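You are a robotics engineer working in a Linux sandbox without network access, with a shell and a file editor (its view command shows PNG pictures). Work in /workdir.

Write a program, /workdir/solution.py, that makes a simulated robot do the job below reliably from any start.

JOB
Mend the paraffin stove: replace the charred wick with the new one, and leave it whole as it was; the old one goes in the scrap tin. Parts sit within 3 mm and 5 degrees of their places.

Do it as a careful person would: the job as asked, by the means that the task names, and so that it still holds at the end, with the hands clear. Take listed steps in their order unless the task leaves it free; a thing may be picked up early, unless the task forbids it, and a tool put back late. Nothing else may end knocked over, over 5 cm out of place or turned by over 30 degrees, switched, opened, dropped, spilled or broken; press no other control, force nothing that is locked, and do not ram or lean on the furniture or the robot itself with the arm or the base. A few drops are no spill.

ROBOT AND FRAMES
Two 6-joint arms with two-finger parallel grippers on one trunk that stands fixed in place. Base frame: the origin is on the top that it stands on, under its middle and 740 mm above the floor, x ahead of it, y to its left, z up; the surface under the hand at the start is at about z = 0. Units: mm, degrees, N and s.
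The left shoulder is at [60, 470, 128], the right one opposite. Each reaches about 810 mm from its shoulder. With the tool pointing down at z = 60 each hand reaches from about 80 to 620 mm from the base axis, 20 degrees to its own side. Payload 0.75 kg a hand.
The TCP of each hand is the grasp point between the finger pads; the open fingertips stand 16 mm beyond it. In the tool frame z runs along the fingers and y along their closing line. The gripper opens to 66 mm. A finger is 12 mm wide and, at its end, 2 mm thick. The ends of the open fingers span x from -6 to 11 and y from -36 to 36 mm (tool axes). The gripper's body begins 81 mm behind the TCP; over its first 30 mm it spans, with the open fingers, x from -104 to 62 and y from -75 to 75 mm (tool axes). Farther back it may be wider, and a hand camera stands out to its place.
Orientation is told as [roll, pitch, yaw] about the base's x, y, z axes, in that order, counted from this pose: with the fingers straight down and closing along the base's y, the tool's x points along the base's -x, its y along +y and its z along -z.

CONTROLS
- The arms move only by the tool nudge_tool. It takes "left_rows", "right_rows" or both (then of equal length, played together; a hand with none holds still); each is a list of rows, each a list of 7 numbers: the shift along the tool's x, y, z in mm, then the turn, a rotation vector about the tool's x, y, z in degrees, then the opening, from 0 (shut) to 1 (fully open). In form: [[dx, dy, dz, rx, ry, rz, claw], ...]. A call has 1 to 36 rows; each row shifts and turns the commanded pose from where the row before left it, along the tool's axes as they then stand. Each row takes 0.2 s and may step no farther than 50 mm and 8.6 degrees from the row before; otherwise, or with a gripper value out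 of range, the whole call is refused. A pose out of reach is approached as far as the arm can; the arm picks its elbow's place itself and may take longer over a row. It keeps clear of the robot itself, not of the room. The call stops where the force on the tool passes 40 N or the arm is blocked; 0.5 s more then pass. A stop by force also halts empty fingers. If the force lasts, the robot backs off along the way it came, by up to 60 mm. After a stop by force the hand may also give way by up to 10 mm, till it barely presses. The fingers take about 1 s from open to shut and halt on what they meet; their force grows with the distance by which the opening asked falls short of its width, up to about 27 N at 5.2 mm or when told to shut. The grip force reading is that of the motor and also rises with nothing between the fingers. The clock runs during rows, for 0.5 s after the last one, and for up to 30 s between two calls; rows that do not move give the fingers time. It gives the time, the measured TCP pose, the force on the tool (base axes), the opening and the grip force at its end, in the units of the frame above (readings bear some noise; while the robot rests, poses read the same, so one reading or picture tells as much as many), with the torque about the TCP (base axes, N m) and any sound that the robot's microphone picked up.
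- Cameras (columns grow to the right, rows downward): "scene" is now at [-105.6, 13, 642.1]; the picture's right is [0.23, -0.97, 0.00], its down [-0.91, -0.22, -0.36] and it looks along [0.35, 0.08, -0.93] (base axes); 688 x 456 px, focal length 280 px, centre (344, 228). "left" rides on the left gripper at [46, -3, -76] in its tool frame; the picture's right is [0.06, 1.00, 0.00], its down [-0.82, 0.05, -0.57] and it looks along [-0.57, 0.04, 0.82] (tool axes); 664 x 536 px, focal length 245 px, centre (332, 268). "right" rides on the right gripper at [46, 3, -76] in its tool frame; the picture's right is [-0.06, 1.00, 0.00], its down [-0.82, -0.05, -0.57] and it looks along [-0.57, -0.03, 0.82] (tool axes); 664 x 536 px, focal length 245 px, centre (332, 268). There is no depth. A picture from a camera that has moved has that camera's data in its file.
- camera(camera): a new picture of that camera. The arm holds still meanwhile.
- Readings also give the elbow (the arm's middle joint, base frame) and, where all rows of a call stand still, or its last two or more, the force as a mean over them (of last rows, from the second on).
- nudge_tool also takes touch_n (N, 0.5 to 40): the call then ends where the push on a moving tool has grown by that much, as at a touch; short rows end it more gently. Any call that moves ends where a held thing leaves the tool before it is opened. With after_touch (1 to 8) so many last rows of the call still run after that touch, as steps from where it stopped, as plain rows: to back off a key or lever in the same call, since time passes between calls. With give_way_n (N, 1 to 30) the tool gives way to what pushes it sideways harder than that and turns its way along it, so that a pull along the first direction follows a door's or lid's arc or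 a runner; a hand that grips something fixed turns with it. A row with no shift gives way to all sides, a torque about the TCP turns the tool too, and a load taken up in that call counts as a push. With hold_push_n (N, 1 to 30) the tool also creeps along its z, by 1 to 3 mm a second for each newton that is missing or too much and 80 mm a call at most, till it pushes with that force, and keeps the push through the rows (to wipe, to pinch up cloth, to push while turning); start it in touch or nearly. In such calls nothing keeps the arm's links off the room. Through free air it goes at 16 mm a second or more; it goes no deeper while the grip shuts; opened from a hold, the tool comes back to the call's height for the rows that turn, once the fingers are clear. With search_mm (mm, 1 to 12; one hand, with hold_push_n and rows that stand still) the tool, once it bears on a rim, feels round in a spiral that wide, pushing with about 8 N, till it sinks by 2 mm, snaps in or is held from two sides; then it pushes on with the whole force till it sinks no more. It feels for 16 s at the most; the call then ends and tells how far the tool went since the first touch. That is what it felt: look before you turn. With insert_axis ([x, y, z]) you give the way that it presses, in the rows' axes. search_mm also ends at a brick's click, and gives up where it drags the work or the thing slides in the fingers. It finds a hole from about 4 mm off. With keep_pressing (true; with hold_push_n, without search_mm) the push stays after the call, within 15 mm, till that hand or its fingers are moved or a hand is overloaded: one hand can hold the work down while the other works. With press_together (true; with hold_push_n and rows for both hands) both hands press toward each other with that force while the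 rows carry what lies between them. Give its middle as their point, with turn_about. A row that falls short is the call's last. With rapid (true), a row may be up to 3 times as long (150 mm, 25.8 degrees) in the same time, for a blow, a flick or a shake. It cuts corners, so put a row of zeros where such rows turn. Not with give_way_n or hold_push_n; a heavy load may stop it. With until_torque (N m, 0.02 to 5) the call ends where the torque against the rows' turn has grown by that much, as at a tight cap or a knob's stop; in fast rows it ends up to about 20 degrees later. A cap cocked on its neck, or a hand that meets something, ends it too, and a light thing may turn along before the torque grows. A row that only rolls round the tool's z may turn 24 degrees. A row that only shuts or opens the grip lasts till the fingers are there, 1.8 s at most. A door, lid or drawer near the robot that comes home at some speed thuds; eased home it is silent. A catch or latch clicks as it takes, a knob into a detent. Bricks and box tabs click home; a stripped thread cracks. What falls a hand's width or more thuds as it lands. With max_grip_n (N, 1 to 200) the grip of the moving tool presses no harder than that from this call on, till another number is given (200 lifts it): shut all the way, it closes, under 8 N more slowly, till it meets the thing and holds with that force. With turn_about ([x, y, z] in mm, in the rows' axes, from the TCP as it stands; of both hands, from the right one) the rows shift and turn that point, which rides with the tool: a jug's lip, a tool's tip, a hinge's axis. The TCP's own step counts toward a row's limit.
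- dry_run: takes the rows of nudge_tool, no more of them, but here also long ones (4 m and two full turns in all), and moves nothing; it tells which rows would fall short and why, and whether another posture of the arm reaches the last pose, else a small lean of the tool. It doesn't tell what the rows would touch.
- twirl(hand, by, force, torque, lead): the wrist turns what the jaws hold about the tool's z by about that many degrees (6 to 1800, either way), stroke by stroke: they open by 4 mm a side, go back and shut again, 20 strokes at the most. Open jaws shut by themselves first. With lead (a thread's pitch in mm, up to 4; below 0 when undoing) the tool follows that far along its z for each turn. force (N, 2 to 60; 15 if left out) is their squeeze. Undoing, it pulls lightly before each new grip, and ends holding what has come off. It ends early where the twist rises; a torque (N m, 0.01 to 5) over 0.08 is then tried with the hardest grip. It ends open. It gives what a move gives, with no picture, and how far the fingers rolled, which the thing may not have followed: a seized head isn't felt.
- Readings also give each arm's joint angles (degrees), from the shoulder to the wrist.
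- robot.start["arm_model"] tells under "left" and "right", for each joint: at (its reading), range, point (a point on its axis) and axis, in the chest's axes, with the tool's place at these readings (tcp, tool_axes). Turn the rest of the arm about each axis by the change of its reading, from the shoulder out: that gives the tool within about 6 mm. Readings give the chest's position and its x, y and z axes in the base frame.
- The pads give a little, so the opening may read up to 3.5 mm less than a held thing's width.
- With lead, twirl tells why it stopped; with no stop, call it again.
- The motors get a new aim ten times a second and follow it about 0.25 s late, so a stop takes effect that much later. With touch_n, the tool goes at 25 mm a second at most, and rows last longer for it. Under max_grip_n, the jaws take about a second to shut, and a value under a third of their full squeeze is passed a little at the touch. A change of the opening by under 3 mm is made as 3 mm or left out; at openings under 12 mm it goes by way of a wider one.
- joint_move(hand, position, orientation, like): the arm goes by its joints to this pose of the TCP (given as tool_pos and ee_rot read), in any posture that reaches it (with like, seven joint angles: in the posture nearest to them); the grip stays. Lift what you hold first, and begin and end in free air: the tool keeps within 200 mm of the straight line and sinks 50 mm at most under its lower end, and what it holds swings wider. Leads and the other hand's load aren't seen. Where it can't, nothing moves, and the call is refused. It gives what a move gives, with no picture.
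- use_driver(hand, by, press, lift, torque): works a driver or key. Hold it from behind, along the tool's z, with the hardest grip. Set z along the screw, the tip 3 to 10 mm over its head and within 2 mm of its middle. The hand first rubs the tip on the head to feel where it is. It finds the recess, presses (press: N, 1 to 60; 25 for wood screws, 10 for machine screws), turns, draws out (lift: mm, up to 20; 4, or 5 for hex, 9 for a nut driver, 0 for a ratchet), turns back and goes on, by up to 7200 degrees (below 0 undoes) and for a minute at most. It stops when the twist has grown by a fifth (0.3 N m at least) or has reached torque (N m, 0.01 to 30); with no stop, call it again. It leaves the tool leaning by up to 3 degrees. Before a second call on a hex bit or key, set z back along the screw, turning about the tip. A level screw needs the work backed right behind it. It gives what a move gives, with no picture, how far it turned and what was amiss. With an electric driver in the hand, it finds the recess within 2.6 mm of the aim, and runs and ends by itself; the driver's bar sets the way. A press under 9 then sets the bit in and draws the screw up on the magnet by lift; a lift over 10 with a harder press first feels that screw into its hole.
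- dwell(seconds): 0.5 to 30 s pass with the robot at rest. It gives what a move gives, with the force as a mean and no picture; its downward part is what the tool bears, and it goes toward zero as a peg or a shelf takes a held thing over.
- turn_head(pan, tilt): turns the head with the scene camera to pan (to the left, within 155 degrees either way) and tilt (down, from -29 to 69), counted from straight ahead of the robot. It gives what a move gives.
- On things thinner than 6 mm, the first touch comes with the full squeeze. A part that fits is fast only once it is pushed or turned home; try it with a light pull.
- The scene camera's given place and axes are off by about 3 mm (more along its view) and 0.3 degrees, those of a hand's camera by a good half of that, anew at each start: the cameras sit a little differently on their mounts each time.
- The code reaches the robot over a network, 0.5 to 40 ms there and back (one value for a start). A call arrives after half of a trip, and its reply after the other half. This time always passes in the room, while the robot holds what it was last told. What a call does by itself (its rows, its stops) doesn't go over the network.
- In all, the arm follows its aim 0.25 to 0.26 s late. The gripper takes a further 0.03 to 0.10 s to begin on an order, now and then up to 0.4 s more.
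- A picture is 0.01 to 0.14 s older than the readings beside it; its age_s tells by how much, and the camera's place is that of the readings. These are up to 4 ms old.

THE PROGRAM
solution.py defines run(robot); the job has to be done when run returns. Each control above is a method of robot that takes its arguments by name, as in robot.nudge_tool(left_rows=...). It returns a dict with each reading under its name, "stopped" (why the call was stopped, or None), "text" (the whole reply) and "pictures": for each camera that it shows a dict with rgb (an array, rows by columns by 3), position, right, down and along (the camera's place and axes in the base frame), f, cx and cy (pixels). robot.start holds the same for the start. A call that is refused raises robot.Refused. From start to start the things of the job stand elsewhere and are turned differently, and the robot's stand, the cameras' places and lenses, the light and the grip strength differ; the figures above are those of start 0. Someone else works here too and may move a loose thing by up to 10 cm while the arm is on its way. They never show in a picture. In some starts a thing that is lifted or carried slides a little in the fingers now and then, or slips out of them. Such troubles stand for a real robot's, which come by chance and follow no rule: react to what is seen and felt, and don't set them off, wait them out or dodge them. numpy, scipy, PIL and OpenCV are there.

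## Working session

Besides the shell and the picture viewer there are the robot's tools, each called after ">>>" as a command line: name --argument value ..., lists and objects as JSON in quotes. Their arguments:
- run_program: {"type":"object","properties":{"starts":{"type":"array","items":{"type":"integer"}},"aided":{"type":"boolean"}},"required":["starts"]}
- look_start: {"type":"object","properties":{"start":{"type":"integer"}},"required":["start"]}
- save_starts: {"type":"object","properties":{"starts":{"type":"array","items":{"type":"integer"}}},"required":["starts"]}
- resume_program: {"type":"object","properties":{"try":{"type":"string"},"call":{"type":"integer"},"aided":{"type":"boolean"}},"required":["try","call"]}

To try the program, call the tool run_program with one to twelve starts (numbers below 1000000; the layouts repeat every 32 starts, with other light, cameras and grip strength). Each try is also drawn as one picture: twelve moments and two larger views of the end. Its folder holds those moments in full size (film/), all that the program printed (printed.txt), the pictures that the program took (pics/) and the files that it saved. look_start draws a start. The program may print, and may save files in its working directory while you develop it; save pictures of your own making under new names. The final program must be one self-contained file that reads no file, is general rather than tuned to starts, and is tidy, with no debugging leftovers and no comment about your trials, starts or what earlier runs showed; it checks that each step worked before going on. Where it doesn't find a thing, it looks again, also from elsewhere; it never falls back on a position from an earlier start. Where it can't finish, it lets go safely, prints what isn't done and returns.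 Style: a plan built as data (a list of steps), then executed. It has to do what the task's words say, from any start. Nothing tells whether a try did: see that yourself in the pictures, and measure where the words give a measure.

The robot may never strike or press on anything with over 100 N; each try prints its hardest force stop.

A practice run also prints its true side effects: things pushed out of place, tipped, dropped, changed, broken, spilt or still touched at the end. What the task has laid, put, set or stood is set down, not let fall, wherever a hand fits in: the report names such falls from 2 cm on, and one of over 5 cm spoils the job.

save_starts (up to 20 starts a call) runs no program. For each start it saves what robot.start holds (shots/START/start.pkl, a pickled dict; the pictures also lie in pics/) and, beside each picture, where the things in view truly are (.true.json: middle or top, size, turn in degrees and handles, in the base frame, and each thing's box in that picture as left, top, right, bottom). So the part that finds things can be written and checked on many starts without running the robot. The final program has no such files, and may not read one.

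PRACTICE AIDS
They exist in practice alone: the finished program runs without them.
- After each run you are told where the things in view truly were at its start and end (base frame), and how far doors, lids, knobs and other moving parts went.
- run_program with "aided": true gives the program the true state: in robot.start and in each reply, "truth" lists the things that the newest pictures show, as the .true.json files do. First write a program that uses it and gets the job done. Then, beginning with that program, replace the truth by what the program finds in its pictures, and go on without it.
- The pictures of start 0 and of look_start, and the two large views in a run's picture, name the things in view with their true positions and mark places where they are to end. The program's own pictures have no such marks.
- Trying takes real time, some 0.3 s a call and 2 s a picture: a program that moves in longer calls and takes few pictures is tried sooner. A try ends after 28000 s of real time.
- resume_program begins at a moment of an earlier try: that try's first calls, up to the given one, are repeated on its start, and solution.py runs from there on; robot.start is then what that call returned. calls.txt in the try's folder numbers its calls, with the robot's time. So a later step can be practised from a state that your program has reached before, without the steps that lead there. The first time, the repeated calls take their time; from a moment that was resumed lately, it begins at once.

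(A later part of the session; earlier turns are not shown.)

```bash
cd /workdir && wc -l src/*.py && cat src/a_core.py src/b_vision.py
```

```text
  212 src/a_core.py
  359 src/b_vision.py
  131 src/c_parts.py
  279 src/d_hand.py
  245 src/e_table.py
  508 src/f_job.py
 1734 total
"""Mend the paraffin stove: strip it, swap the wick, and build it up again.

The arms' readings are some millimetres and degrees off, so every grasp and every fit is aimed by
matching the parts' outlines in the hand camera's picture. Units: mm and degrees; poses are 4 x 4.
"""
import math
from dataclasses import dataclass, replace
from itertools import product

import cv2
import numpy as np
from scipy.spatial import ConvexHull
from scipy.spatial.distance import cdist
from scipy.spatial.transform import Rotation


class Trouble(Exception):
    """A step that can't be finished."""


# ---------------------------------------------------------------- poses

UP = np.array([0.0, 0.0, 1.0])


def turn(axis, degrees):
    c, s = math.cos(math.radians(degrees)), math.sin(math.radians(degrees))
    if axis == "x":
        return np.array([[1, 0, 0], [0, c, -s], [0, s, c]])
    if axis == "y":
        return np.array([[c, 0, s], [0, 1, 0], [-s, 0, c]])
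    return np.array([[c, -s, 0], [s, c, 0], [0, 0, 1]])


def pose(position=(0, 0, 0), rotation=np.eye(3)):
    T = np.eye(4)
    T[:3, :3], T[:3, 3] = rotation, position
    return T


def inverse(T):
    return pose(-T[:3, :3].T @ T[:3, 3], T[:3, :3].T)


def carry(T, points):
    return np.asarray(points, float) @ T[:3, :3].T + T[:3, 3]


def rotvec(R):
    return Rotation.from_matrix(R).as_rotvec()


def twist(x):
    """The pose of a rotation vector (radians) and a shift."""
    return pose(x[3:], Rotation.from_rotvec(x[:3]).as_matrix())


def untwist(T):
    return np.r_[rotvec(T[:3, :3]), T[:3, 3]]


def nudged(T, x):
    """T turned about its own origin and shifted, both in the outer frame's axes."""
    return pose(T[:3, 3] + x[3:], Rotation.from_rotvec(x[:3]).as_matrix() @ T[:3, :3])


def raised(T, height):
    return pose(T[:3, 3] + height * UP, T[:3, :3])


def between(A, B, share):
    return nudged(A, share * np.r_[rotvec(B[:3, :3] @ A[:3, :3].T), B[:3, 3] - A[:3, 3]])


def apart(A, B, lever):
    """How far two poses differ, with a turn counted at a lever."""
    return np.linalg.norm(untwist(inverse(A) @ B) * [lever, lever, lever, 1, 1, 1])


def steps(A, B, spacing):
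    """Poses on the straight way from A to B, without A."""
    turned = math.degrees(np.linalg.norm(rotvec(B[:3, :3] @ A[:3, :3].T)))
    count = max(1, math.ceil(max(np.linalg.norm(B[:3, 3] - A[:3, 3]) / spacing, turned / 6)))
    return [between(A, B, (i + 1) / count) for i in range(count)]


def heading(T):
    return math.degrees(math.atan2(T[1, 0] - T[0, 1], T[0, 0] + T[1, 1]))


def tilt(T):
    return math.degrees(math.acos(np.clip(T[2, 2], -1, 1)))


def upright(position, yaw=0.0):
    return pose(position, turn("z", yaw))


def wrapped(degrees, period=360.0):
    return (degrees + period / 2) % period - period / 2


def flat_grid(reach, pitch):
    """Points of a level grid that reaches so far to each side."""
    x, y = np.meshgrid(*(np.arange(-r, r + pitch / 2, pitch) for r in np.broadcast_to(reach, 2)))
    return np.c_[x.ravel(), y.ravel(), np.zeros(x.size)]


def spread(degrees, mm):
    """A covariance of a twist from its standard deviations."""
    return np.diag(np.r_[np.radians(np.broadcast_to(degrees, 3)), np.broadcast_to(mm, 3)] ** 2)


def into_camera(camera, point):
    """Maps a twist about a point (outer axes) to the same twist in the camera's frame."""
    back = camera[:3, :3].T
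    lever = np.cross(np.eye(3), camera[:3, 3] - point).T
    return np.block([[back, np.zeros((3, 3))], [back @ lever, back]])


# ---------------------------------------------------------------- the arms' geometry

SIDES = {"left": 1.0, "right": -1.0}
FINGERS_DOWN = np.diag([-1.0, 1.0, -1.0])
TOOL_AXES = np.array([[0.0, 0, 1], [0, 1, 0], [-1, 0, 0]])
UPPER_ARM, FOREARM, HAND_LENGTH = np.array([59.55, 0, 300]), 300.0, 199.7
JOINT_LOW = np.array([-172, -100, 24, -170, 12, -170])
JOINT_HIGH = np.array([172, 67, 172, 170, 122, 170])


def shoulder(side):
    return np.array([60, 470 * SIDES[side], 128])


def linkage(side, q):
    """The tool's pose, the elbow and the wrist at these six joint angles."""
    s = -SIDES[side]
    R = turn("z", s * q[0]) @ turn("y", q[1])
    elbow = shoulder(side) + R @ UPPER_ARM
    R = R @ turn("y", q[2] - 90)
    wrist = elbow + FOREARM * R[:, 0]
    R = R @ turn("x", s * q[3]) @ turn("y", q[4]) @ turn("x", s * q[5])
    return pose(wrist + HAND_LENGTH * R[:, 0], R @ TOOL_AXES), elbow, wrist


def forward(side, q):
    return linkage(side, q)[0]


def joints_for(side, T):
    """Joint angles for a tool pose; a pose beyond reach gets a stretched elbow."""
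    s = -SIDES[side]
    w = T[:3, 3] - HAND_LENGTH * T[:3, 2] - shoulder(side)
    upper, crank = np.linalg.norm(UPPER_ARM), math.atan2(UPPER_ARM[0], UPPER_ARM[2])
    bend = math.acos(np.clip((w @ w - upper**2 - FOREARM**2) / (2 * upper * FOREARM), -1, 1))
    sweep = math.atan2(w[1], w[0])
    lift = math.atan2(math.hypot(w[0], w[1]), w[2]) - crank
    lift -= math.atan2(FOREARM * math.sin(bend), upper + FOREARM * math.cos(bend))
    arm = turn("z", math.degrees(sweep)) @ turn("y", math.degrees(lift + bend + crank) - 90)
    M = arm.T @ T[:3, :3] @ TOOL_AXES.T
    wrist = s * math.atan2(M[1, 0], -M[2, 0]), math.acos(np.clip(M[0, 0], -1, 1)), s * math.atan2(M[0, 1], M[0, 2])
    return np.degrees([s * sweep, lift, bend + crank, *wrist])


def ease(q):
    """How many degrees the joints are from the ends of their useful ranges."""
    return min((q - JOINT_LOW).min(), (JOINT_HIGH - q).min())


def joint_twists(side, q):
    """The tool's twist (about the TCP, base axes) for one degree of each joint."""
    T = forward(side, q)
    moved = [forward(side, q + 0.01 * step) for step in np.eye(6)]
    return np.array([np.r_[rotvec(M[:3, :3] @ T[:3, :3].T), M[:3, 3] - T[:3, 3]] for M in moved]).T / 0.01


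def bearing(side, point):
    d = np.asarray(point[:2]) - shoulder(side)[:2]
    return math.degrees(math.atan2(d[1], d[0]))


def tool_axes(azimuth, lean):
    """Fingers down and leaning toward the azimuth, closing level across it."""
    return turn("z", azimuth) @ turn("y", -lean) @ FINGERS_DOWN



# The robot's bulk, as rows of (x, y, z, radius).

def chain(start, end, radius, count):
    return np.c_[np.linspace(start, end, count), np.full(count, radius)]


def moved_balls(T, balls):
    return np.c_[carry(T, balls[:, :3]), balls[:, 3]]


FINGER_BALLS = np.array([[4, 2, 9, 8], [3, 8, -9, 14], [0, 15, -32, 24], [-5, 24, -60, 28]], float)
PALM_BALLS = np.array([[x, y, -98, 24] for x in (-80, -50, -20, 10, 38) for y in (-52, -18, 18, 52)]
                      + [[0, 0, -130, 42], [0, 0, -165, 42], [0, 0, -200, 42], [-70, 0, -130, 42]], float)
TRUNK_BALLS = np.vstack([[0, 0, 20, 55], chain((-10, 0, 60), (-110, 0, 600), 34, 16),
                         *(chain((60, y, 30), (60, y, 130), 68, 3) for y in (-470, 470))])


def arm_balls(side, q, gap):
    """The upper arm, and everything beyond the elbow."""
    T, elbow, wrist = linkage(side, q)
    finger = FINGER_BALLS + [0, gap / 2, 0, 0]
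    gripper = moved_balls(T, np.vstack([finger, finger * [1, -1, 1, 1], PALM_BALLS]))
    middle = (elbow + wrist) / 2
    return (np.vstack([chain(shoulder(side), elbow, 30, 8), chain(elbow, middle, 36, 4)[:-1]]),
            np.vstack([chain(middle, wrist, 30, 4), gripper]))

# ---------------------------------------------------------------- shapes and their outlines

UNSEEN, SMOOTH, SHARP = -1, 0, 1


class Shape:
    """A body of revolution about z, with any flat-sided pieces.

    section: its (radius, height, kind) corners, anticlockwise. lines: straight edges as (start, end,
    normals of the two faces that meet there). blocks: convex pieces as half spaces; they hide things.
    fittings: (radius, height) of anything else that stands out from it and has to be kept clear of.
    """

    def __init__(self, section=(), lines=(), blocks=(), fittings=()):
        section = np.reshape(np.array(section, float), (-1, 3))
        self.corners, self.kinds = section[:, :2], section[:, 2]
        self.lines, self.blocks = lines, blocks
        outermost = np.vstack([self.corners, *fittings])
        self.hull = half_spaces(np.vstack([outermost, outermost * [-1, 1]])) if len(section) else None
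        extremes = np.vstack([self.corners, *([math.hypot(*line[0][:2]), line[0][2]] for line in lines)])
        self.radius, self.height = extremes.max(0)

    def bulk(self):
        """Balls of no size that fill the cylinder round the shape."""
        a = np.radians(np.arange(0, 360, 22.5))
        level = np.vstack([[0, 0], np.c_[np.cos(a), np.sin(a)], np.c_[np.cos(a), np.sin(a)][::2] / 2]) * self.radius
        heights = np.linspace(0, self.height, 2 + int(self.height / 40))
        return np.array([[x, y, z, 0] for z in heights for x, y in level])

    def tipped(self, degrees):
        """Its pose when it touches a level top at this tilt, with its middle over the origin."""
        R, (r, z) = turn("y", degrees), self.corners.T
        return pose([-R[0, 2] * self.height / 2, 0, (r * R[0, 2] - z * R[2, 2]).max()], R)

    def distance(self, points):
        """How far each point is, at the least, from the shape's bulk."""
        gaps = [(points @ planes[:, :3].T + planes[:, 3]).max(1) for planes in self.blocks]
        if self.hull is not None:
            gaps.append((np.c_[np.hypot(*points.T[:2]), points[:, 2]] @ self.hull[:, :2].T + self.hull[:, 2]).max(1))
        return np.min(gaps, axis=0)

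    def round_outline(self, eye, pitch):
        """Rows of (corner, next corner, share, angle, tangent), about `pitch` radians apart to the eye."""
        corners, rows = self.corners, [np.zeros((0, 7))]
        sides = np.diff(corners, axis=0)
        normals = np.c_[sides[:, 1], -sides[:, 0]] / np.linalg.norm(sides, axis=1)[:, None]
        away, toward = math.hypot(eye[0], eye[1]), math.atan2(eye[1], eye[0])
        for i, (r, z) in enumerate(corners):
            if r <= 0 or self.kinds[i] == UNSEEN:
                continue
            distance = max(30.0, math.hypot(away - r / 2, eye[2] - z))
            count = int(np.clip(2 * math.pi * r / distance / pitch, 16, 200))
            a = (np.arange(count) + 0.5) * 2 * math.pi / count
            first, second = (n[0] * (away * np.cos(a) - r) + n[1] * (eye[2] - z) > 0
                             for n in normals[[i - 1, i % len(normals)]])
            a = a[first | second if self.kinds[i] == SHARP else first ^ second] + toward
            rows.append(np.c_[np.full((len(a), 2), i), 0 * a, a, -np.sin(a), np.cos(a), 0 * a])
        for i, ((r, z), side, n) in enumerate(zip(corners, sides, normals)):
            if n[0] < 0.05 or self.kinds[i] == self.kinds[i + 1] == UNSEEN:
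                continue
            graze = (r - n[1] / n[0] * (eye[2] - z)) / max(away, 1e-6)
            if abs(graze) < 1:
                for a in (toward - math.acos(graze), toward + math.acos(graze)):
                    out = np.array([math.cos(a), math.sin(a), 0])
                    along = side[0] * out + side[1] * UP
                    t = self.shares(r * out + z * UP - eye, along, pitch)
                    rows.append(np.c_[np.tile([i, i + 1], (len(t), 1)), t, np.tile([a, *along], (len(t), 1))])
        return np.vstack(rows)

    @staticmethod
    def shares(ray, along, pitch):
        ray = ray + along / 2
        seen = math.sqrt(max((along @ along) * (ray @ ray) - (along @ ray) ** 2, 0)) / (ray @ ray)
        count = int(np.clip(seen / pitch, 1, 200))
        return (np.arange(count) + 0.5) / count

    def outline(self, eye, pitch):
        """Points on the edges and silhouettes that face the eye, with their tangents."""
        rows = self.round_outline(eye, pitch)
        first, second = self.corners[rows[:, 0].astype(int)], self.corners[rows[:, 1].astype(int)]
        r, z = (first + (second - first) * rows[:, 2:3]).T
        points, tangents = [np.c_[r * np.cos(rows[:, 3]), r * np.sin(rows[:, 3]), z]], [rows[:, 4:]]
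        for start, end, *normals in self.lines:
            if any((eye - start) @ n > 0 for n in normals):
                t = self.shares(start - eye, end - start, pitch)
                points.append(start + t[:, None] * (end - start))
                tangents.append(np.tile(end - start, (len(t), 1)))
        return np.vstack(points), np.vstack(tangents)

    def hides(self, points, eye, skin=1.5):
        """Whether the shape lies between each point and the eye."""
        length = np.linalg.norm(eye - points, axis=1)[:, None]
        ray = (eye - points) / length
        r, z = self.corners[:-1].T
        dr, dz = np.diff(self.corners, axis=0).T
        dz = np.where(np.abs(dz) < 1e-3, 1e-3, dz)
        u0, u1 = (points[:, 2:] - z) / dz, ray[:, 2:] / dz
        r0, r1 = r + dr * u0, dr * u1
        a = (ray[:, :2] ** 2).sum(1)[:, None] - r1**2
        b = (points[:, :2] * ray[:, :2]).sum(1)[:, None] - r0 * r1
        square = b * b - a * ((points[:, :2] ** 2).sum(1)[:, None] - r0**2)
        hidden = np.zeros(len(points), bool)
        for sign in (-1, 1):
            t = (sign * np.sqrt(np.maximum(square, 0)) - b) / np.where(a == 0, 1e-12, a)
            hidden |= ((square > 0) & (t > skin) & (t < length) & (np.abs(u0 + u1 * t - 0.5) <= 0.5)).any(1)
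        for planes in self.blocks:
            slope = ray @ planes[:, :3].T
            t = -(points @ planes[:, :3].T + planes[:, 3]) / np.where(slope == 0, 1e-12, slope)
            enter = np.maximum(np.where(slope < 0, t, -np.inf).max(1), skin)
            hidden |= enter < np.minimum(np.where(slope >= 0, t, np.inf).min(1), length[:, 0])
        return hidden


def half_spaces(points):
    return np.unique(ConvexHull(points).equations.round(6), axis=0)


def plate(section, half_width, yaw):
    """Edges and half spaces of an upright plate with this anticlockwise (x, z) section."""
    R, lines = turn("z", yaw), []
    corners = np.array([[x, 0, z] for x, z in section], float) @ R.T
    sides = np.roll(corners, -1, axis=0) - corners
    across = R[:, 1] * half_width
    normals = np.cross(across, sides)
    for i, (corner, side) in enumerate(zip(corners, sides)):
        lines += [(corner + a, corner + side + a, normals[i], a) for a in (across, -across)]
        lines.append((corner - across, corner + across, normals[i], normals[i - 1]))
    return lines, half_spaces(np.vstack([corners + across, corners - across]))


# ---------------------------------------------------------------- matching outlines in a picture

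FINGER_EDGES = np.array([[16.1, 19.0, -22], [8.9, 0.37, 16.4], [-1.1, 0.08, 15.7], [-24.7, 6.6, -50]])
FINGER_HULLS = (np.vstack([FINGER_EDGES, [[9, 2, 16.4], [20, 4, -33], [20, 27, -33], [-25, 30, -58]]]),
                np.array([[x, y, z] for x, z in ((20, -33), (27, -45), (5, -75), (-30, -85)) for y in (5, 50)]))


SLANTS = 16


def hidden(points, items):
    """Which points of the camera's frame lie behind any of the (shape, pose) items."""
    behind = np.zeros(len(points), bool)
    for shape, T in items:
        back = inverse(T)
        behind[~behind] = shape.hides(carry(back, points[~behind]), back[:3, 3])
    return behind


def camera_pose(picture):
    axes = np.c_[picture["right"], picture["down"], picture["along"]]
    return pose(picture["position"], Rotation.from_matrix(axes).as_matrix())


class View:
    """A picture, prepared for finding edges. Its methods take points in the camera's frame."""

    def __init__(self, picture):
        self.focal, self.centre = picture["f"], np.array([picture["cx"], picture["cy"]]) - 0.5
        self.image = cv2.GaussianBlur(picture["rgb"].astype(np.float32), (0, 0), 0.8)
        level = np.sqrt(cv2.GaussianBlur(self.image.mean(2), (0, 0), 2.0) + 15)[..., None] / 10
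        self.slopes = [cv2.Sobel(self.image, -1, dx, 1 - dx, ksize=1) / (2 * level) for dx in (1, 0)]
        self.free = np.zeros(self.image.shape[:2], bool)
        self.free[3:-3, 3:-3] = True
        self.slants = {}

    def mask_fingers(self, mount, gap):
        mask = np.zeros(self.free.shape, np.uint8)
        for hull in FINGER_HULLS:
            for side in (-1, 1):
                pixels = self.project(carry(inverse(mount), (hull + [0, gap / 2, 0]) * [1, side, 1]))
                cv2.fillConvexPoly(mask, cv2.convexHull(pixels.round().astype(np.int32)), 1)
        self.free &= cv2.dilate(mask, np.ones((7, 7), np.uint8)) == 0

    def mask_balls(self, centres, radii):
        mask = np.zeros(self.free.shape, np.uint8)
        for centre, pixel, radius in zip(centres, self.project(centres).round().astype(int), radii):
            if centre[2] > radius:
                cv2.circle(mask, pixel.tolist(), int(self.focal * radius * np.linalg.norm(centre) / centre[2] ** 2), 1, -1)
        self.free &= mask == 0

    def project(self, points):
        return self.focal * points[..., :2] / np.maximum(points[..., 2:], 1.0) + self.centre

    def sample(self, layer, pixels):
        x, y = np.moveaxis(pixels, -1, 0).astype(np.float32)
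        return cv2.remap(layer, x, y, cv2.INTER_LINEAR, borderMode=cv2.BORDER_REFLECT)

    def cells(self, points):
        column, row = np.moveaxis(self.project(points).round().astype(int), -1, 0)
        return np.clip(row, 0, self.free.shape[0] - 1), np.clip(column, 0, self.free.shape[1] - 1)

    def shows(self, points):
        return (points[..., 2] > 15) & self.free[self.cells(points)]

    def outline(self, items, spacing):
        """Points on the outline of (shape, pose) items that these leave open, and its normals in the picture."""
        found = [[carry(T, p), t @ T[:3, :3].T] for shape, T in items
                 for p, t in [shape.outline(inverse(T)[:3, 3], spacing / self.focal)]]
        points, tangents = (np.vstack(column) for column in zip(*found))
        keep = ~hidden(points, items) & (points[:, 2] > 15)
        points, tangents = points[keep], tangents[keep]
        along = self.project(points + 1e-3 * tangents) - self.project(points)
        along /= np.maximum(np.linalg.norm(along, axis=1), 1e-12)[:, None]
        return points, np.c_[-along[:, 1], along[:, 0]]

    def marks(self, items, others=(), spacing=4.0):
        """The visible outline of the items: its points, their pixels and normals there."""
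        points, normals = self.outline(items, spacing)
        keep = self.shows(points) & ~hidden(points, others)
        return points[keep], self.project(points[keep]), normals[keep]

    def edges(self, pixels, normals, reach):
        """How far along each normal the nearest clear edge lies, and its weight from 0 to 1."""
        offsets = np.arange(-reach - 1, reach + 1.01, 0.5)
        along = np.c_[normals[:, 1], -normals[:, 0]]
        slope = sum(self.sample(layer, (pixels + k * along)[:, None] + offsets[:, None] * normals[:, None])
                    * normals[:, axis, None, None] for axis, layer in enumerate(self.slopes) for k in (-1.5, 0, 1.5))
        size = np.linalg.norm(slope, axis=2) / 3
        middle = size[:, 2:-2]
        merit = ((middle >= size[:, 1:-3]) & (middle > size[:, 3:-1])) * middle / (middle + 8)
        merit *= np.exp(-0.5 * (offsets[2:-2] / (0.6 * reach)) ** 2)
        best, row = merit.argmax(1) + 2, np.arange(len(size))
        before, peak, after = size[row, best - 2], size[row, best], size[row, best + 2]
        fraction = np.clip((before - after) / (2 * np.minimum(before - 2 * peak + after, -1e-6)), -0.5, 0.5)
        return offsets[best] + fraction, (merit.max(1) > 0) * peak**2 / (peak**2 + 9)

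    def edginess(self, points, normals, width):
        """For each row of points, how well edges of about the right slant lie within a width of them."""
        if width not in self.slants:
            (gx, gy), layers = self.slopes, []
            for a in np.arange(SLANTS) * math.pi / SLANTS:
                c, s = math.cos(a), math.sin(a)
                size = np.maximum(np.linalg.norm(c * gx + s * gy, axis=2) - np.linalg.norm(c * gy - s * gx, axis=2), 0)
                layer = cv2.dilate(size / (size + 4), np.ones((width | 1, width | 1)))
                layers.append(np.where(self.free, cv2.GaussianBlur(layer, (0, 0), 0.3 * width + 0.4), 0.3))
            self.slants[width] = np.array(layers, np.float32)
        slant = np.round(np.arctan2(normals[:, 1], normals[:, 0]) * SLANTS / math.pi).astype(int) % SLANTS
        return self.slants[width][(slant, *self.cells(points))].mean(-1)

    def speckle(self, tube, T, heights):
        """How much the brightness varies along the side of a tube, between two heights."""
        eye = inverse(T)[:3, 3]
        a, z = np.meshgrid(math.atan2(eye[1], eye[0]) + np.linspace(-0.7, 0.7, 40), np.arange(*heights, 0.5))
        points = carry(T, np.stack([tube.radius * np.cos(a), tube.radius * np.sin(a), z], -1))
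        brightness = np.log(self.sample(self.image, self.project(points)).mean(2) + 10)
        return np.mean(brightness.std(0) * self.shows(points).all(0))

    def leverage(self, points, normals):
        """How many pixels each point moves along its normal for a twist in the camera's frame."""
        depth = points[:, 2:]
        g = self.focal * np.c_[normals / depth, -(normals * points[:, :2]).sum(1)[:, None] / depth**2]
        return np.c_[np.cross(points, g), g]

    def slid(self, items, others, covariance, count=4):
        """Likely motions of the items within their covariance, by sliding the outline over the picture."""
        points, pixels, normals = self.marks(items, others, spacing=7.0)
        if len(points) < 10:
            return []
        J = self.leverage(np.tile(points.mean(0), (2, 1)), np.eye(2))
        scatter = J @ covariance @ J.T
        reach = min(3 * math.sqrt(scatter.diagonal().max()), 60)
        if reach < 4:
            return []
        gain = covariance @ J.T @ np.linalg.inv(scatter)
        steps = np.arange(-reach, reach + 0.1, 1.5)
        twists = np.stack(np.meshgrid(steps, steps), -1).reshape(-1, 2) @ gain.T
        moved = points + np.cross(twists[:, None, :3], points) + twists[:, None, 3:]
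        merit = self.edginess(moved, normals, 1).reshape(len(steps), -1)
        peaks = np.flatnonzero(merit >= cv2.dilate(merit, np.ones((3, 3))))
        return [twist(twists[i]) for i in peaks[np.argsort(-merit.flat[peaks])][:count]]

    def scattered(self, items, others, covariance, middle, count=6):
        """The likeliest of many random motions round a middle one."""
        points, _, normals = self.marks([(shape, middle @ T) for shape, T in items], others, spacing=7.0)
        if len(points) < 10:
            return []
        twists = np.random.default_rng(0).multivariate_normal(np.zeros(6), covariance, 6000, method="eigh")
        moved = points + np.cross(twists[:, None, :3], points) + twists[:, None, 3:]
        return [twist(twists[i]) @ middle for i in np.argsort(-self.edginess(moved, normals, 3))[:count]]

    def match(self, items, covariance, others=()):
        """The rigid motion of the items, within a covariance, that lays their outline on the edges."""
        covariance = covariance + spread(0.01, 0.01)
        stiffness = np.linalg.inv(covariance)

        def best_of(motions, *rivals):
            return max([*rivals, *(self.refine(items, others, m, stiffness) for m in motions)], key=lambda m: m.merit)

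        best = best_of([np.eye(4), *self.slid(items, others, covariance)])
        for share in (1.5, 0.5, 0.2):
            if best.score < 0.7:
                middle = best.motion if share < 1 else np.eye(4)
                best = best_of(self.scattered(items, others, share * covariance, middle), best)
        return best

    def sweep(self, items, camera, middle, reach, yaws, grain, others, count=10):
        """The likeliest places round a middle where the items stand on the table.

        The items' poses are counted from their foot. Gives (match, the foot's pose) pairs.
        """
        back, peaks = inverse(camera), []
        pitch = grain * np.linalg.norm(camera[:3, 3] - [*middle[:2], 0]) / self.focal
        shifts = pitch * flat_grid(7.5, 1)
        for cell in flat_grid(np.ceil(np.divide(reach, 16 * pitch) - 0.5), 1) * 16 * pitch + [*middle[:2], 0]:
            for yaw in yaws:
                points, normals = self.outline([(s, back @ upright(cell, yaw) @ T) for s, T in items], 2.0 * grain)
                if len(points) >= 10:
                    merit = self.edginess(points + (shifts @ back[:3, :3].T)[:, None], normals, grain + 1)
                    peaks.append((merit.max(), upright(cell + shifts[merit.argmax()], yaw)))
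        found = []
        for _, foot in sorted(peaks, key=lambda peak: -peak[0])[:count]:
            by_foot = into_camera(camera, foot[:3, 3])
            looseness = spread((0.3, 0.3, 5), (3 * pitch, 3 * pitch, 2))
            match = self.refine([(s, back @ foot @ T) for s, T in items], others, np.eye(4),
                                np.linalg.inv(by_foot @ looseness @ by_foot.T))
            foot = camera @ match.motion @ back @ foot
            found.append((match, upright([*foot[:2, 3], 0], heading(foot))))
        return found

    def refine(self, items, others, motion, stiffness):
        for reach in (7, 5, 4, 3, 2, 2):
            points, normals = self.outline([(shape, motion @ T) for shape, T in items], 4.0)
            seen = self.shows(points) & ~hidden(points, others)
            if seen.sum() < 10:
                return Match(motion, np.linalg.inv(stiffness))
            points, normals = points[seen], normals[seen]
            pixels = self.project(points)
            offsets, clear = self.edges(pixels, normals, reach)
            J, step, so_far = self.leverage(points, normals), np.zeros(6), untwist(motion)
            for _ in range(5):
                weights = clear / (1 + ((offsets - J @ step) / (0.25 * reach)) ** 2) ** 2 / max(1.0, 0.3 * reach) ** 2
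                information = J.T @ (J * weights[:, None]) + stiffness
                step = np.linalg.solve(information, J.T @ (weights * offsets) - stiffness @ so_far)
            motion = twist(step) @ motion
        score = float(np.mean(clear * np.exp(-0.5 * ((offsets - J @ step) / 0.7) ** 2)))
        surprise = untwist(motion) @ stiffness @ untwist(motion)
        return Match(motion, np.linalg.inv(information), score, seen.mean(), surprise, len(points))


@dataclass
class Match:
    motion: np.ndarray
    covariance: np.ndarray
    score: float = 0.0  # the share of the visible outline that lies on an edge
    seen: float = 0.0  # the share of the outline that is visible
    surprise: float = 0.0
    marks: int = 0  # how many points of the outline are visible

    @property
    def telling(self):
        """Whether so much is visible that chance doesn't make the score."""
        return self.seen > 0.6 or self.marks > 75

    @property
    def merit(self):
        return self.score * min(1.0, 0.5 + self.seen) - 0.003 * self.surprise
```

```bash
cd /workdir && cat src/c_parts.py src/e_table.py
```

```text
# ---------------------------------------------------------------- the parts

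TANK = Shape([(0, 0, -1), (98, 0, -1), (100, 3, -1), (100, 38.4, 0), (99.1, 41.7, 0), (96.6, 45, 0), (59.9, 60, 1),
              (55.9, 72, 1), (55.9, 84, 1), (51.7, 84, 1), (49.85, 80.9, 1), (49.85, 72, 1), (17.9, 72, 1),
              (17.9, 113.5, 0), (16.7, 116, 1), (0, 116, -1)], fittings=[(118, 0), (118, 82)])
WICK = Shape([(18.5, 0, -1), (22.45, 0, 1), (22.45, 50.4, 0), (21.4, 52, 1), (19.6, 52, 0), (18.5, 50.5, 1),
              (18.5, 0, -1)])
CHARRED = Shape(np.insert(np.c_[WICK.corners, WICK.kinds], 2, (22.45, 38, 1), axis=0))
COLLAR = Shape([(23, 0, -1), (29.6, 0, 1), (29.6, 29.9, 1), (26.1, 30, 1), (26.1, 53.4, 1), (24.15, 56.2, 0),
                (20.2, 56.5, 1), (20.2, 53, -1), (23, 53, -1), (23, 0, -1)])
INNER = Shape([(13.3, 0, -1), (16.4, 0, 0), (17.9, 1.5, 0), (17.9, 80, 1), (14.7, 80.1, 1), (13.3, 77.8, 1),
               (13.3, 0, -1)])
OUTER = Shape([(26.4, 0, -1), (29.7, 0, 1), (29.7, 86, 1), (26.4, 86, 1), (26.4, 0, -1)])
SPREADER = Shape([(0, 0, -1), (11.3, 0, 1), (12.7, 2.5, 0), (12.7, 8.9, -1), (28.3, 8.9, 1), (28.3, 12, 1),
                  (6.8, 15.2, 1), (6.8, 30.4, 0), (5.5, 33, 1), (0, 33, -1)])
DRUM = Shape([(45, 0, -1), (49.2, 0, 1), (49.2, 172, 1), (45.8, 172, 1), (25.85, 172, 1), (25.85, 170, -1),
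              (45, 170, -1), (45, 0, -1)])
FINS = [plate([(30, 12), (62, 12), (85, 26), (85, 34), (30, 34)], 4, yaw) for yaw in (45, 135, 225, 315)]
SUPPORT = Shape([(50.2, 0, -1), (54.9, 0, 1), (54.9, 12, 1), (50.2, 12, -1), (50.2, 0, -1)],
                [line for lines, _ in FINS for line in lines], [block for _, block in FINS])


def tin_shape(length=60.0, width=50.0, height=30.0, wall=3.0, floor=4.0, rounding=8.0):
    lines = []
    walls = [half_spaces(np.array([[x, y, z] for x in (-length, length) for y in (-width, width) for z in (0, floor)]))]
    for yaw, out, half in ((0, length, width), (90, width, length), (180, length, width), (270, width, length)):
        R = turn("z", yaw)
        for x, z, facing in ((out, height, UP), (out - wall, height, UP), (out - wall, floor, -R[:, 0])):
            lines.append((R @ [x, rounding - half, z], R @ [x, half - rounding, z], facing))
        corners = [[x, y, z] for x in (out - wall, out) for y in (-half, half) for z in (0, height)]
        walls.append(half_spaces(corners @ R.T))
    return Shape(lines=lines, blocks=walls)


TIN = tin_shape()
EASEL = plate([(-96.5, 0), (96.5, 0), (52, 265)], 210, 0)
LEAFLET = Shape(lines=EASEL[0], blocks=[EASEL[1]])


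FULL_GAP = 66.0
PAD = np.array([3.5, 0.0, 10.0])  # where the fingers bear, in the tool's frame


@dataclass(frozen=True)
class Fit:
    """How a part sits on the stove, and how it is held."""
    shape: Shape
    seat: float  # the height of its foot on the stove
    mouth: float  # the height at which its foot meets the part that guides it
    pads: float  # the height of the finger pads above its foot
    width: float  # between the fingers
    across: float = 0.0  # from its axis to the middle of the grip
    force: float = 200.0
    lean: float = 30.0  # of the fingers, from straight down
    finned: bool = False  # held along one of four fins
    pinched: bool = False  # held by its lid, so that it blinds the hand's camera
    holes: tuple = None  # heights between which its side has holes that its other end lacks
    drags: str = None  # the part inside it that may come off with it
    lies: float = 0.0  # its tilt on the table
    released: float = 0.0  # the tilt at which it is set down, from which it drops onto its foot

    @property
    def opening(self):
        return min(self.width + 19, FULL_GAP)

    def grips(self):
        """Tool poses in the part's frame, each with its cost; any of them may be turned about the part."""
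        for lean in sorted(self.lean + np.arange(-15, 66 if self.lies else 46, 5), key=lambda lean: abs(lean - self.lean - 1)):
            ahead = (self.shape.height - self.pads) * math.tan(math.radians(lean)) if self.pinched else 0
            for across in sorted({self.across, -self.across}):
                for roll in (0, 180) if self.lies else (0,):
                    R = tool_axes(0, lean) @ turn("z", roll)
                    grip = pose([ahead, across, self.pads] - R @ PAD, R)
                    yield abs(lean - self.lean) / 5, upright((0, 0, 0), 45 if self.finned else 0) @ grip


PARTS = {
    "new wick": Fit(WICK, seat=72, mouth=116, pads=38, width=44, force=15),
    "charred wick": Fit(CHARRED, seat=72, mouth=116, pads=38, width=44, force=15),
    "collar": Fit(COLLAR, seat=72, mouth=124, pads=42, width=51, drags="charred wick"),
    "inner flame tube": Fit(INNER, seat=116, mouth=127, pads=62, width=34.5, holes=(61, 74)),
    "outer flame tube": Fit(OUTER, seat=102, mouth=128.5, pads=68, width=58, holes=(67, 80)),
    "flame spreader": Fit(SPREADER, seat=187, mouth=196, pads=24.5, width=12.5),
    "drum": Fit(DRUM, seat=72, mouth=84, pads=162, width=24, across=36, lean=35, pinched=True, holes=(16, 32)),
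    "pan support": Fit(SUPPORT, seat=232, mouth=244, pads=29, width=54.5, across=57.5, finned=True),
}

# How the parts that can be stood up again are held once they have fallen over.
TOPPLED = {name: replace(fit, lies=90, lean=fit.lean if fit.pinched else 50)
           for name, fit in PARTS.items() if not fit.finned}
TOPPLED["flame spreader"] = replace(PARTS["flame spreader"], lies=137, released=45, lean=90, pads=10.5, width=55)


@dataclass(eq=False)
class Thing:
    name: str
    shape: Shape
    pose: np.ndarray = None
    base: "Thing" = None  # what it sits on or in, if not the table
    lost: bool = True  # then its pose, if any, is the last one known

    @property
    def place(self):
        return self.pose[:3, 3]

    @property
    def toppled(self):
        return self.name in TOPPLED and tilt(self.pose) > 60

    @property
    def fit(self):
        return (TOPPLED if self.toppled else PARTS)[self.name]


class Rig:
    """The robot and its newest readings."""

    def __init__(self, robot):
        self.robot, self.state = robot, robot.start
        self.knocks = 0  # how often an arm has run into something

    def call(self, name, **arguments):
        try:
            self.state = getattr(self.robot, name)(**arguments)
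        except self.robot.Refused as refusal:
            raise Trouble(f"{name} was refused: {refusal}") from refusal
        return self.state

    def picture(self, camera):
        return self.robot.camera(camera=camera)["pictures"][camera]


# ---------------------------------------------------------------- the table and what stands on it

WORK_MIDDLE, WORK_REACH = np.array([260.0, 0.0, 0.0]), np.array([340.0, 560.0])
HEAD_POSES = ((0, 62), (22, 56), (-22, 56), (0, 69))
MOVED_BY = 115.0  # how far from its place a thing is looked for first
SURE = 0.57  # the merit of a match that clutter doesn't feign


def standing(mm, degrees=3.0):
    """How loosely a thing that stands on a level top is known."""
    return spread((0, 0, degrees), (mm, mm, 0))


class Table:
    """Where things are, as the head's camera sees them, and where there is room between them."""

    def __init__(self, rig, hands):
        self.rig, self.hands = rig, hands
        self.stove, self.tin, self.leaflet = Thing("stove", TANK), Thing("scrap tin", TIN), Thing("leaflet", LEAFLET)
        self.parts = {name: Thing(name, fit.shape) for name, fit in PARTS.items()}
        self.head = None
        self.dead_ends = []  # tool poses to which no way was found
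        self.spots = WORK_MIDDLE + flat_grid(WORK_REACH + 100, 10)
        self.bare = np.zeros(len(self.spots), bool)

    def things(self):
        """Everything whose place is known and that no hand holds."""
        held = [hand.held for hand in self.hands]
        return [t for t in (self.stove, self.leaflet, self.tin, *self.parts.values()) if not t.lost and t not in held]

    def near(self, place):
        return [t for t in self.things() if np.linalg.norm((t.place - place)[:2]) < 130 + min(t.shape.radius, 100)]

    def group(self, thing):
        """The thing that stands on the table, and all that it bears."""
        base = thing.base or thing
        return [base] + [t for t in self.things() if t.base is base]

    def seat(self, part):
        return raised(self.stove.pose, PARTS[part.name].seat)

    def top(self, base, without):
        """How high a group of things stands, one of them apart."""
        return max(t.place[2] + t.shape.height for t in self.group(base) if t is not without) if base else 0.0

    def shift(self, base, foot):
        motion = foot @ inverse(base.pose)
        for thing in self.group(base):
            thing.pose = motion @ thing.pose

    # -- seeing

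    def look(self, head=HEAD_POSES[0]):
        if head != self.head:
            self.rig.call("turn_head", pan=head[0], tilt=head[1])
            self.head = head
        picture = self.rig.picture("scene")
        view, camera = View(picture), camera_pose(picture)
        balls = np.vstack([hand.bulk() for hand in self.hands])
        view.mask_balls(carry(inverse(camera), balls[:, :3]), balls[:, 3] + 6)
        return view, camera

    def sweep(self, view, camera, group, areas, yaws=None, least=0.5, fallen=False):
        """The best pose in any (middle, reach) area in which a group of things shows, where nothing else stands."""
        base = group[0]
        others = [t for t in self.things() if t is not base and t.base is not base]
        screens = [(t.shape, inverse(camera) @ t.pose) for t in others]
        if yaws is None:
            yaws = np.arange(0, 180 if base is self.tin else 90, 7.5) if any(t.shape.lines for t in group) else [0]
        postures, found = [(np.eye(4), yaws)], []
        if fallen and base.name in TOPPLED:
            postures.append((base.shape.tipped(TOPPLED[base.name].lies), range(0, 360, 15)))
        for (posture, turns), (middle, reach) in product(postures, areas):
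            items = [(t.shape, posture if t is base else inverse(base.pose) @ t.pose) for t in group]
            for match, foot in view.sweep(items, camera, middle, reach, turns, 2 + int(base.shape.radius / 60), screens):
                within = np.all(np.abs(foot[:2, 3] - middle[:2]) < reach + 15)
                vacant = all(t.shape.distance(carry(inverse(t.pose), foot[:3, 3:].T + 5 * UP))[0] > 12 for t in others)
                if match.merit > least and match.telling and within and vacant:
                    found.append((match.merit, foot @ posture))
        return max(found, key=lambda pair: pair[0])[1] if found else None

    def find_stove(self, view, camera):
        """Finds the whole stove: its place by the tank and the drum, then its turn by the pan support."""
        self.stove.pose, fitted = np.eye(4), [part for part in self.parts.values() if part.name != "new wick"]
        for part in fitted:
            part.base, part.pose = self.stove, self.seat(part)
        outside = [self.stove, self.parts["drum"], self.parts["pan support"]]
        foot = self.sweep(view, camera, outside[:2], [(WORK_MIDDLE, WORK_REACH)])
        if foot is not None:
            foot = self.sweep(view, camera, outside, [(foot[:3, 3], 1)])
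        if foot is not None:
            for thing in (self.stove, *fitted):
                thing.lost = False
            self.shift(self.stove, upright(foot[:3, 3], wrapped(heading(foot), 90)))

    def find_all(self):
        """Finds the whole stove, the things round it, and where the table is bare; gives what is missing."""
        loose = [self.leaflet, self.tin, self.parts["new wick"]]
        for head in HEAD_POSES:
            view, camera = self.look(head)
            self.note_bare(view, camera)
            if self.stove.lost:
                self.find_stove(view, camera)
            for thing in loose:
                if thing.lost and not self.stove.lost:
                    yaws = np.arange(-90, 91, 4) if thing is self.leaflet else None
                    thing.pose = self.sweep(view, camera, [thing], [(WORK_MIDDLE, WORK_REACH)], yaws)
                    thing.lost = thing.pose is None
            if not any(thing.lost for thing in loose):
                break
        return [thing for thing in (self.stove, *loose) if thing.lost]

    def note_bare(self, view, camera):
        """Notes the spots that show the colour which most of the table has."""
        points = carry(inverse(camera), self.spots)
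        shown, colours = view.shows(points), np.log(view.image[view.cells(points)] + 4)
        tints = np.c_[np.diff(colours, axis=1), colours.mean(1) / 8]
        near = shown & np.all(np.abs(self.spots - WORK_MIDDLE)[:, :2] < 0.7 * WORK_REACH, axis=1)
        self.bare |= shown & (np.linalg.norm(tints - np.median(tints[near], axis=0), axis=1) < 0.14)

    def showing(self, view, camera, things):
        """The match of some things where they are thought to be."""
        by_foot = into_camera(camera, things[0].place)
        items, others = ([(t.shape, inverse(camera) @ t.pose) for t in some]
                         for some in (things, [t for t in self.near(things[0].place) if t not in things]))
        return view.match(items, by_foot @ spread((0.3, 0.3, 2), 3.5) @ by_foot.T, others)

    def search(self, part, view, camera, all_over):
        """Looks for a lost part where it was, and else round about there or all over the table."""
        there = self.showing(view, camera, [part])
        part.lost = not (part.base and there.merit > SURE and there.telling)
        areas = [(part.place, MOVED_BY), (WORK_MIDDLE, WORK_REACH + 100)][:1 + all_over]
        found = self.sweep(view, camera, [part], areas, least=SURE, fallen=True) if part.lost else None
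        if found is not None:
            part.pose, part.base, part.lost = found, None, False
        return not part.lost

    def refresh(self):
        """Follows things that have been moved, as far as they are in sight; tells whether any were."""
        view, camera = self.look()
        moved = False
        for base in [t for t in self.things() if t.base is None and not t.toppled]:
            outside = [base] + sorted(self.group(base)[1:], key=lambda t: -t.shape.radius)[:2]
            there = self.showing(view, camera, outside)
            if there.merit < SURE:
                turns = np.arange(-15, 16, 5) if any(t.shape.lines for t in outside) else np.zeros(1)
                least = max(SURE if there.telling else SURE + 0.05, there.merit + 0.15)
                foot = self.sweep(view, camera, outside, [(base.place, MOVED_BY)], heading(base.pose) + turns, least)
                if foot is not None and np.linalg.norm(foot[:3, 3] - base.place) > 8:
                    print(f"the {base.name} has been moved")
                    self.shift(base, foot)
                    moved = True
        return moved

    # -- room

    def clearance(self, hand, tools, gap, load=None, ignore=(), slack=0.0):
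        """For each tool pose, the room round the arm and a (shape, hold) load; None if one is out of reach."""
        joints = np.array([joints_for(hand.side, T) for T in tools])
        if min(map(ease, joints)) < slack:
            return None
        upper, balls = map(np.array, zip(*(arm_balls(hand.side, q, gap) for q in joints)))
        if load:
            bulk = load[0].bulk()
            balls = np.concatenate([balls, [moved_balls(T @ load[1], bulk) for T in tools]], axis=1)
        flat = balls.reshape(-1, 4)
        fixed = np.vstack([TRUNK_BALLS, *(other.bulk() for other in self.hands if other is not hand)])
        gaps = [(cdist(flat[:, :3], fixed[:, :3]) - fixed[:, 3]).min(1),
                (WORK_REACH + 150 - np.abs(flat[:, :2] - WORK_MIDDLE[:2])).min(1),  # walls may stand round the table
                flat[:, 2] + np.where(flat[:, 3] < 20, 25, -8),  # loads and fingertips may come down to the table
                np.concatenate([(cdist(b[:, :3], u[:8, :3]) - u[:8, 3]).min(1) for b, u in zip(balls, upper)])]
        gaps += [t.shape.distance(carry(inverse(t.pose), flat[:, :3])) for t in self.things() if t not in ignore]
        return (np.min(gaps, axis=0) - flat[:, 3]).reshape(len(tools), -1).min(1)

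    def route(self, hand, goal):
        """Tool poses along a short and roomy way to the goal."""
        start, best, most = hand.pose(), None, 5.0
        slack = min(0.0, ease(joints_for(hand.side, start)) - 2)
        ways = [(corners, by_joints) for corners in sorted(self.ways(start, goal), key=way_length)
                for by_joints in (False, True)]
        for corners, by_joints in ways:
            tools = [T for A, B in zip(corners, corners[1:])
                     for T in (swing(hand.side, A, B) if by_joints else steps(A, B, 20.0))]
            room = self.clearance(hand, tools, hand.read("finger_gap"), hand.burden(), slack=slack)
            if room is None or np.abs(np.diff([joints_for(hand.side, T) for T in [start, *tools]], axis=0)).max() > 30:
                continue
            if hand.held and max(tilt(T @ hand.hold) for T in tools) > max(tilt(hand.load()), tilt(goal @ hand.hold)) + 8:
                continue
            from_ends = cdist([T[:3, 3] for T in tools], [start[:3, 3], goal[:3, 3]]).min(1)
            room = (room + np.maximum(22 - 0.25 * from_ends, 0)).min()
            if room > most + 2:
                best, most = tools, room
            if most > 32:
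                break
        if best is None:
            self.dead_ends.append(goal)
            raise Trouble(f"the {hand.side} hand has no free way")
        return best

    @staticmethod
    def ways(start, goal):
        yield [start, goal]
        low, high = sorted([start[2, 3], goal[2, 3]])
        for top in high + np.array([0, 30, 70, 120]):
            up, over = raised(start, top - start[2, 3]), raised(goal, top - goal[2, 3])
            yield from ([start, up, goal], [start, over, goal], [start, up, over, goal])
        chance = np.random.default_rng(0)
        for _ in range(200):
            corners = [between(start, goal, share) for share in np.sort(chance.uniform(-0.1, 1.1, 2)).clip(0, 1)]
            for T in corners:
                T[:3, 3] = *(T[:2, 3] + chance.normal(0, 55, 2)), chance.uniform(low, high + 90)
            yield [start, *corners, goal]

    def parking(self, part, busy, side):
        """Bare spots and their costs, the best first: roomy, handy for one arm, clear of the busy balls."""
        rows = len(np.unique(self.spots[:, 1]))
        bare = cv2.medianBlur(self.bare.reshape(rows, -1).astype(np.uint8), 3)
        room = 10 * cv2.distanceTransform(bare, cv2.DIST_L2, 5).ravel() + 10
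        for thing in self.things():
            if thing is not part:
                room = np.minimum(room, thing.shape.distance(carry(inverse(thing.pose), self.spots + 10 * UP)))
        low = np.vstack([TRUNK_BALLS, busy])
        low = low[low[:, 2] - low[:, 3] < part.shape.height + 25]
        room = np.minimum(room, (cdist(self.spots[:, :2], low[:, :2]) - low[:, 3]).min(1) + 10) - part.shape.radius
        stretch = np.abs(np.linalg.norm((self.spots - shoulder(side))[:, :2], axis=1) - 440)
        cost = (np.maximum(65 - room, 0) / 15 + np.maximum(stretch - 70, 0) / 50
                + np.linalg.norm(self.spots - self.stove.place, axis=1) / 250)
        cost[(room < 18) | (stretch > 200)] = np.inf
        while cost.min() < np.inf:
            spot = self.spots[cost.argmin()]
            yield cost.min(), spot
            cost[np.linalg.norm(self.spots - spot, axis=1) < 35] = np.inf


def swing(side, A, B):
    """Poses on the way from A to B on which the joints turn evenly, without A."""
    first, last = joints_for(side, A), joints_for(side, B)
    count = 1 + int(np.abs(last - first).max() / 3)
    return [forward(side, q) for q in np.linspace(first, last, count + 1)[1:-1]] + [B]


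def way_length(corners):
    return np.linalg.norm(np.diff([T[:3, 3] for T in corners], axis=0), axis=1).sum()
```

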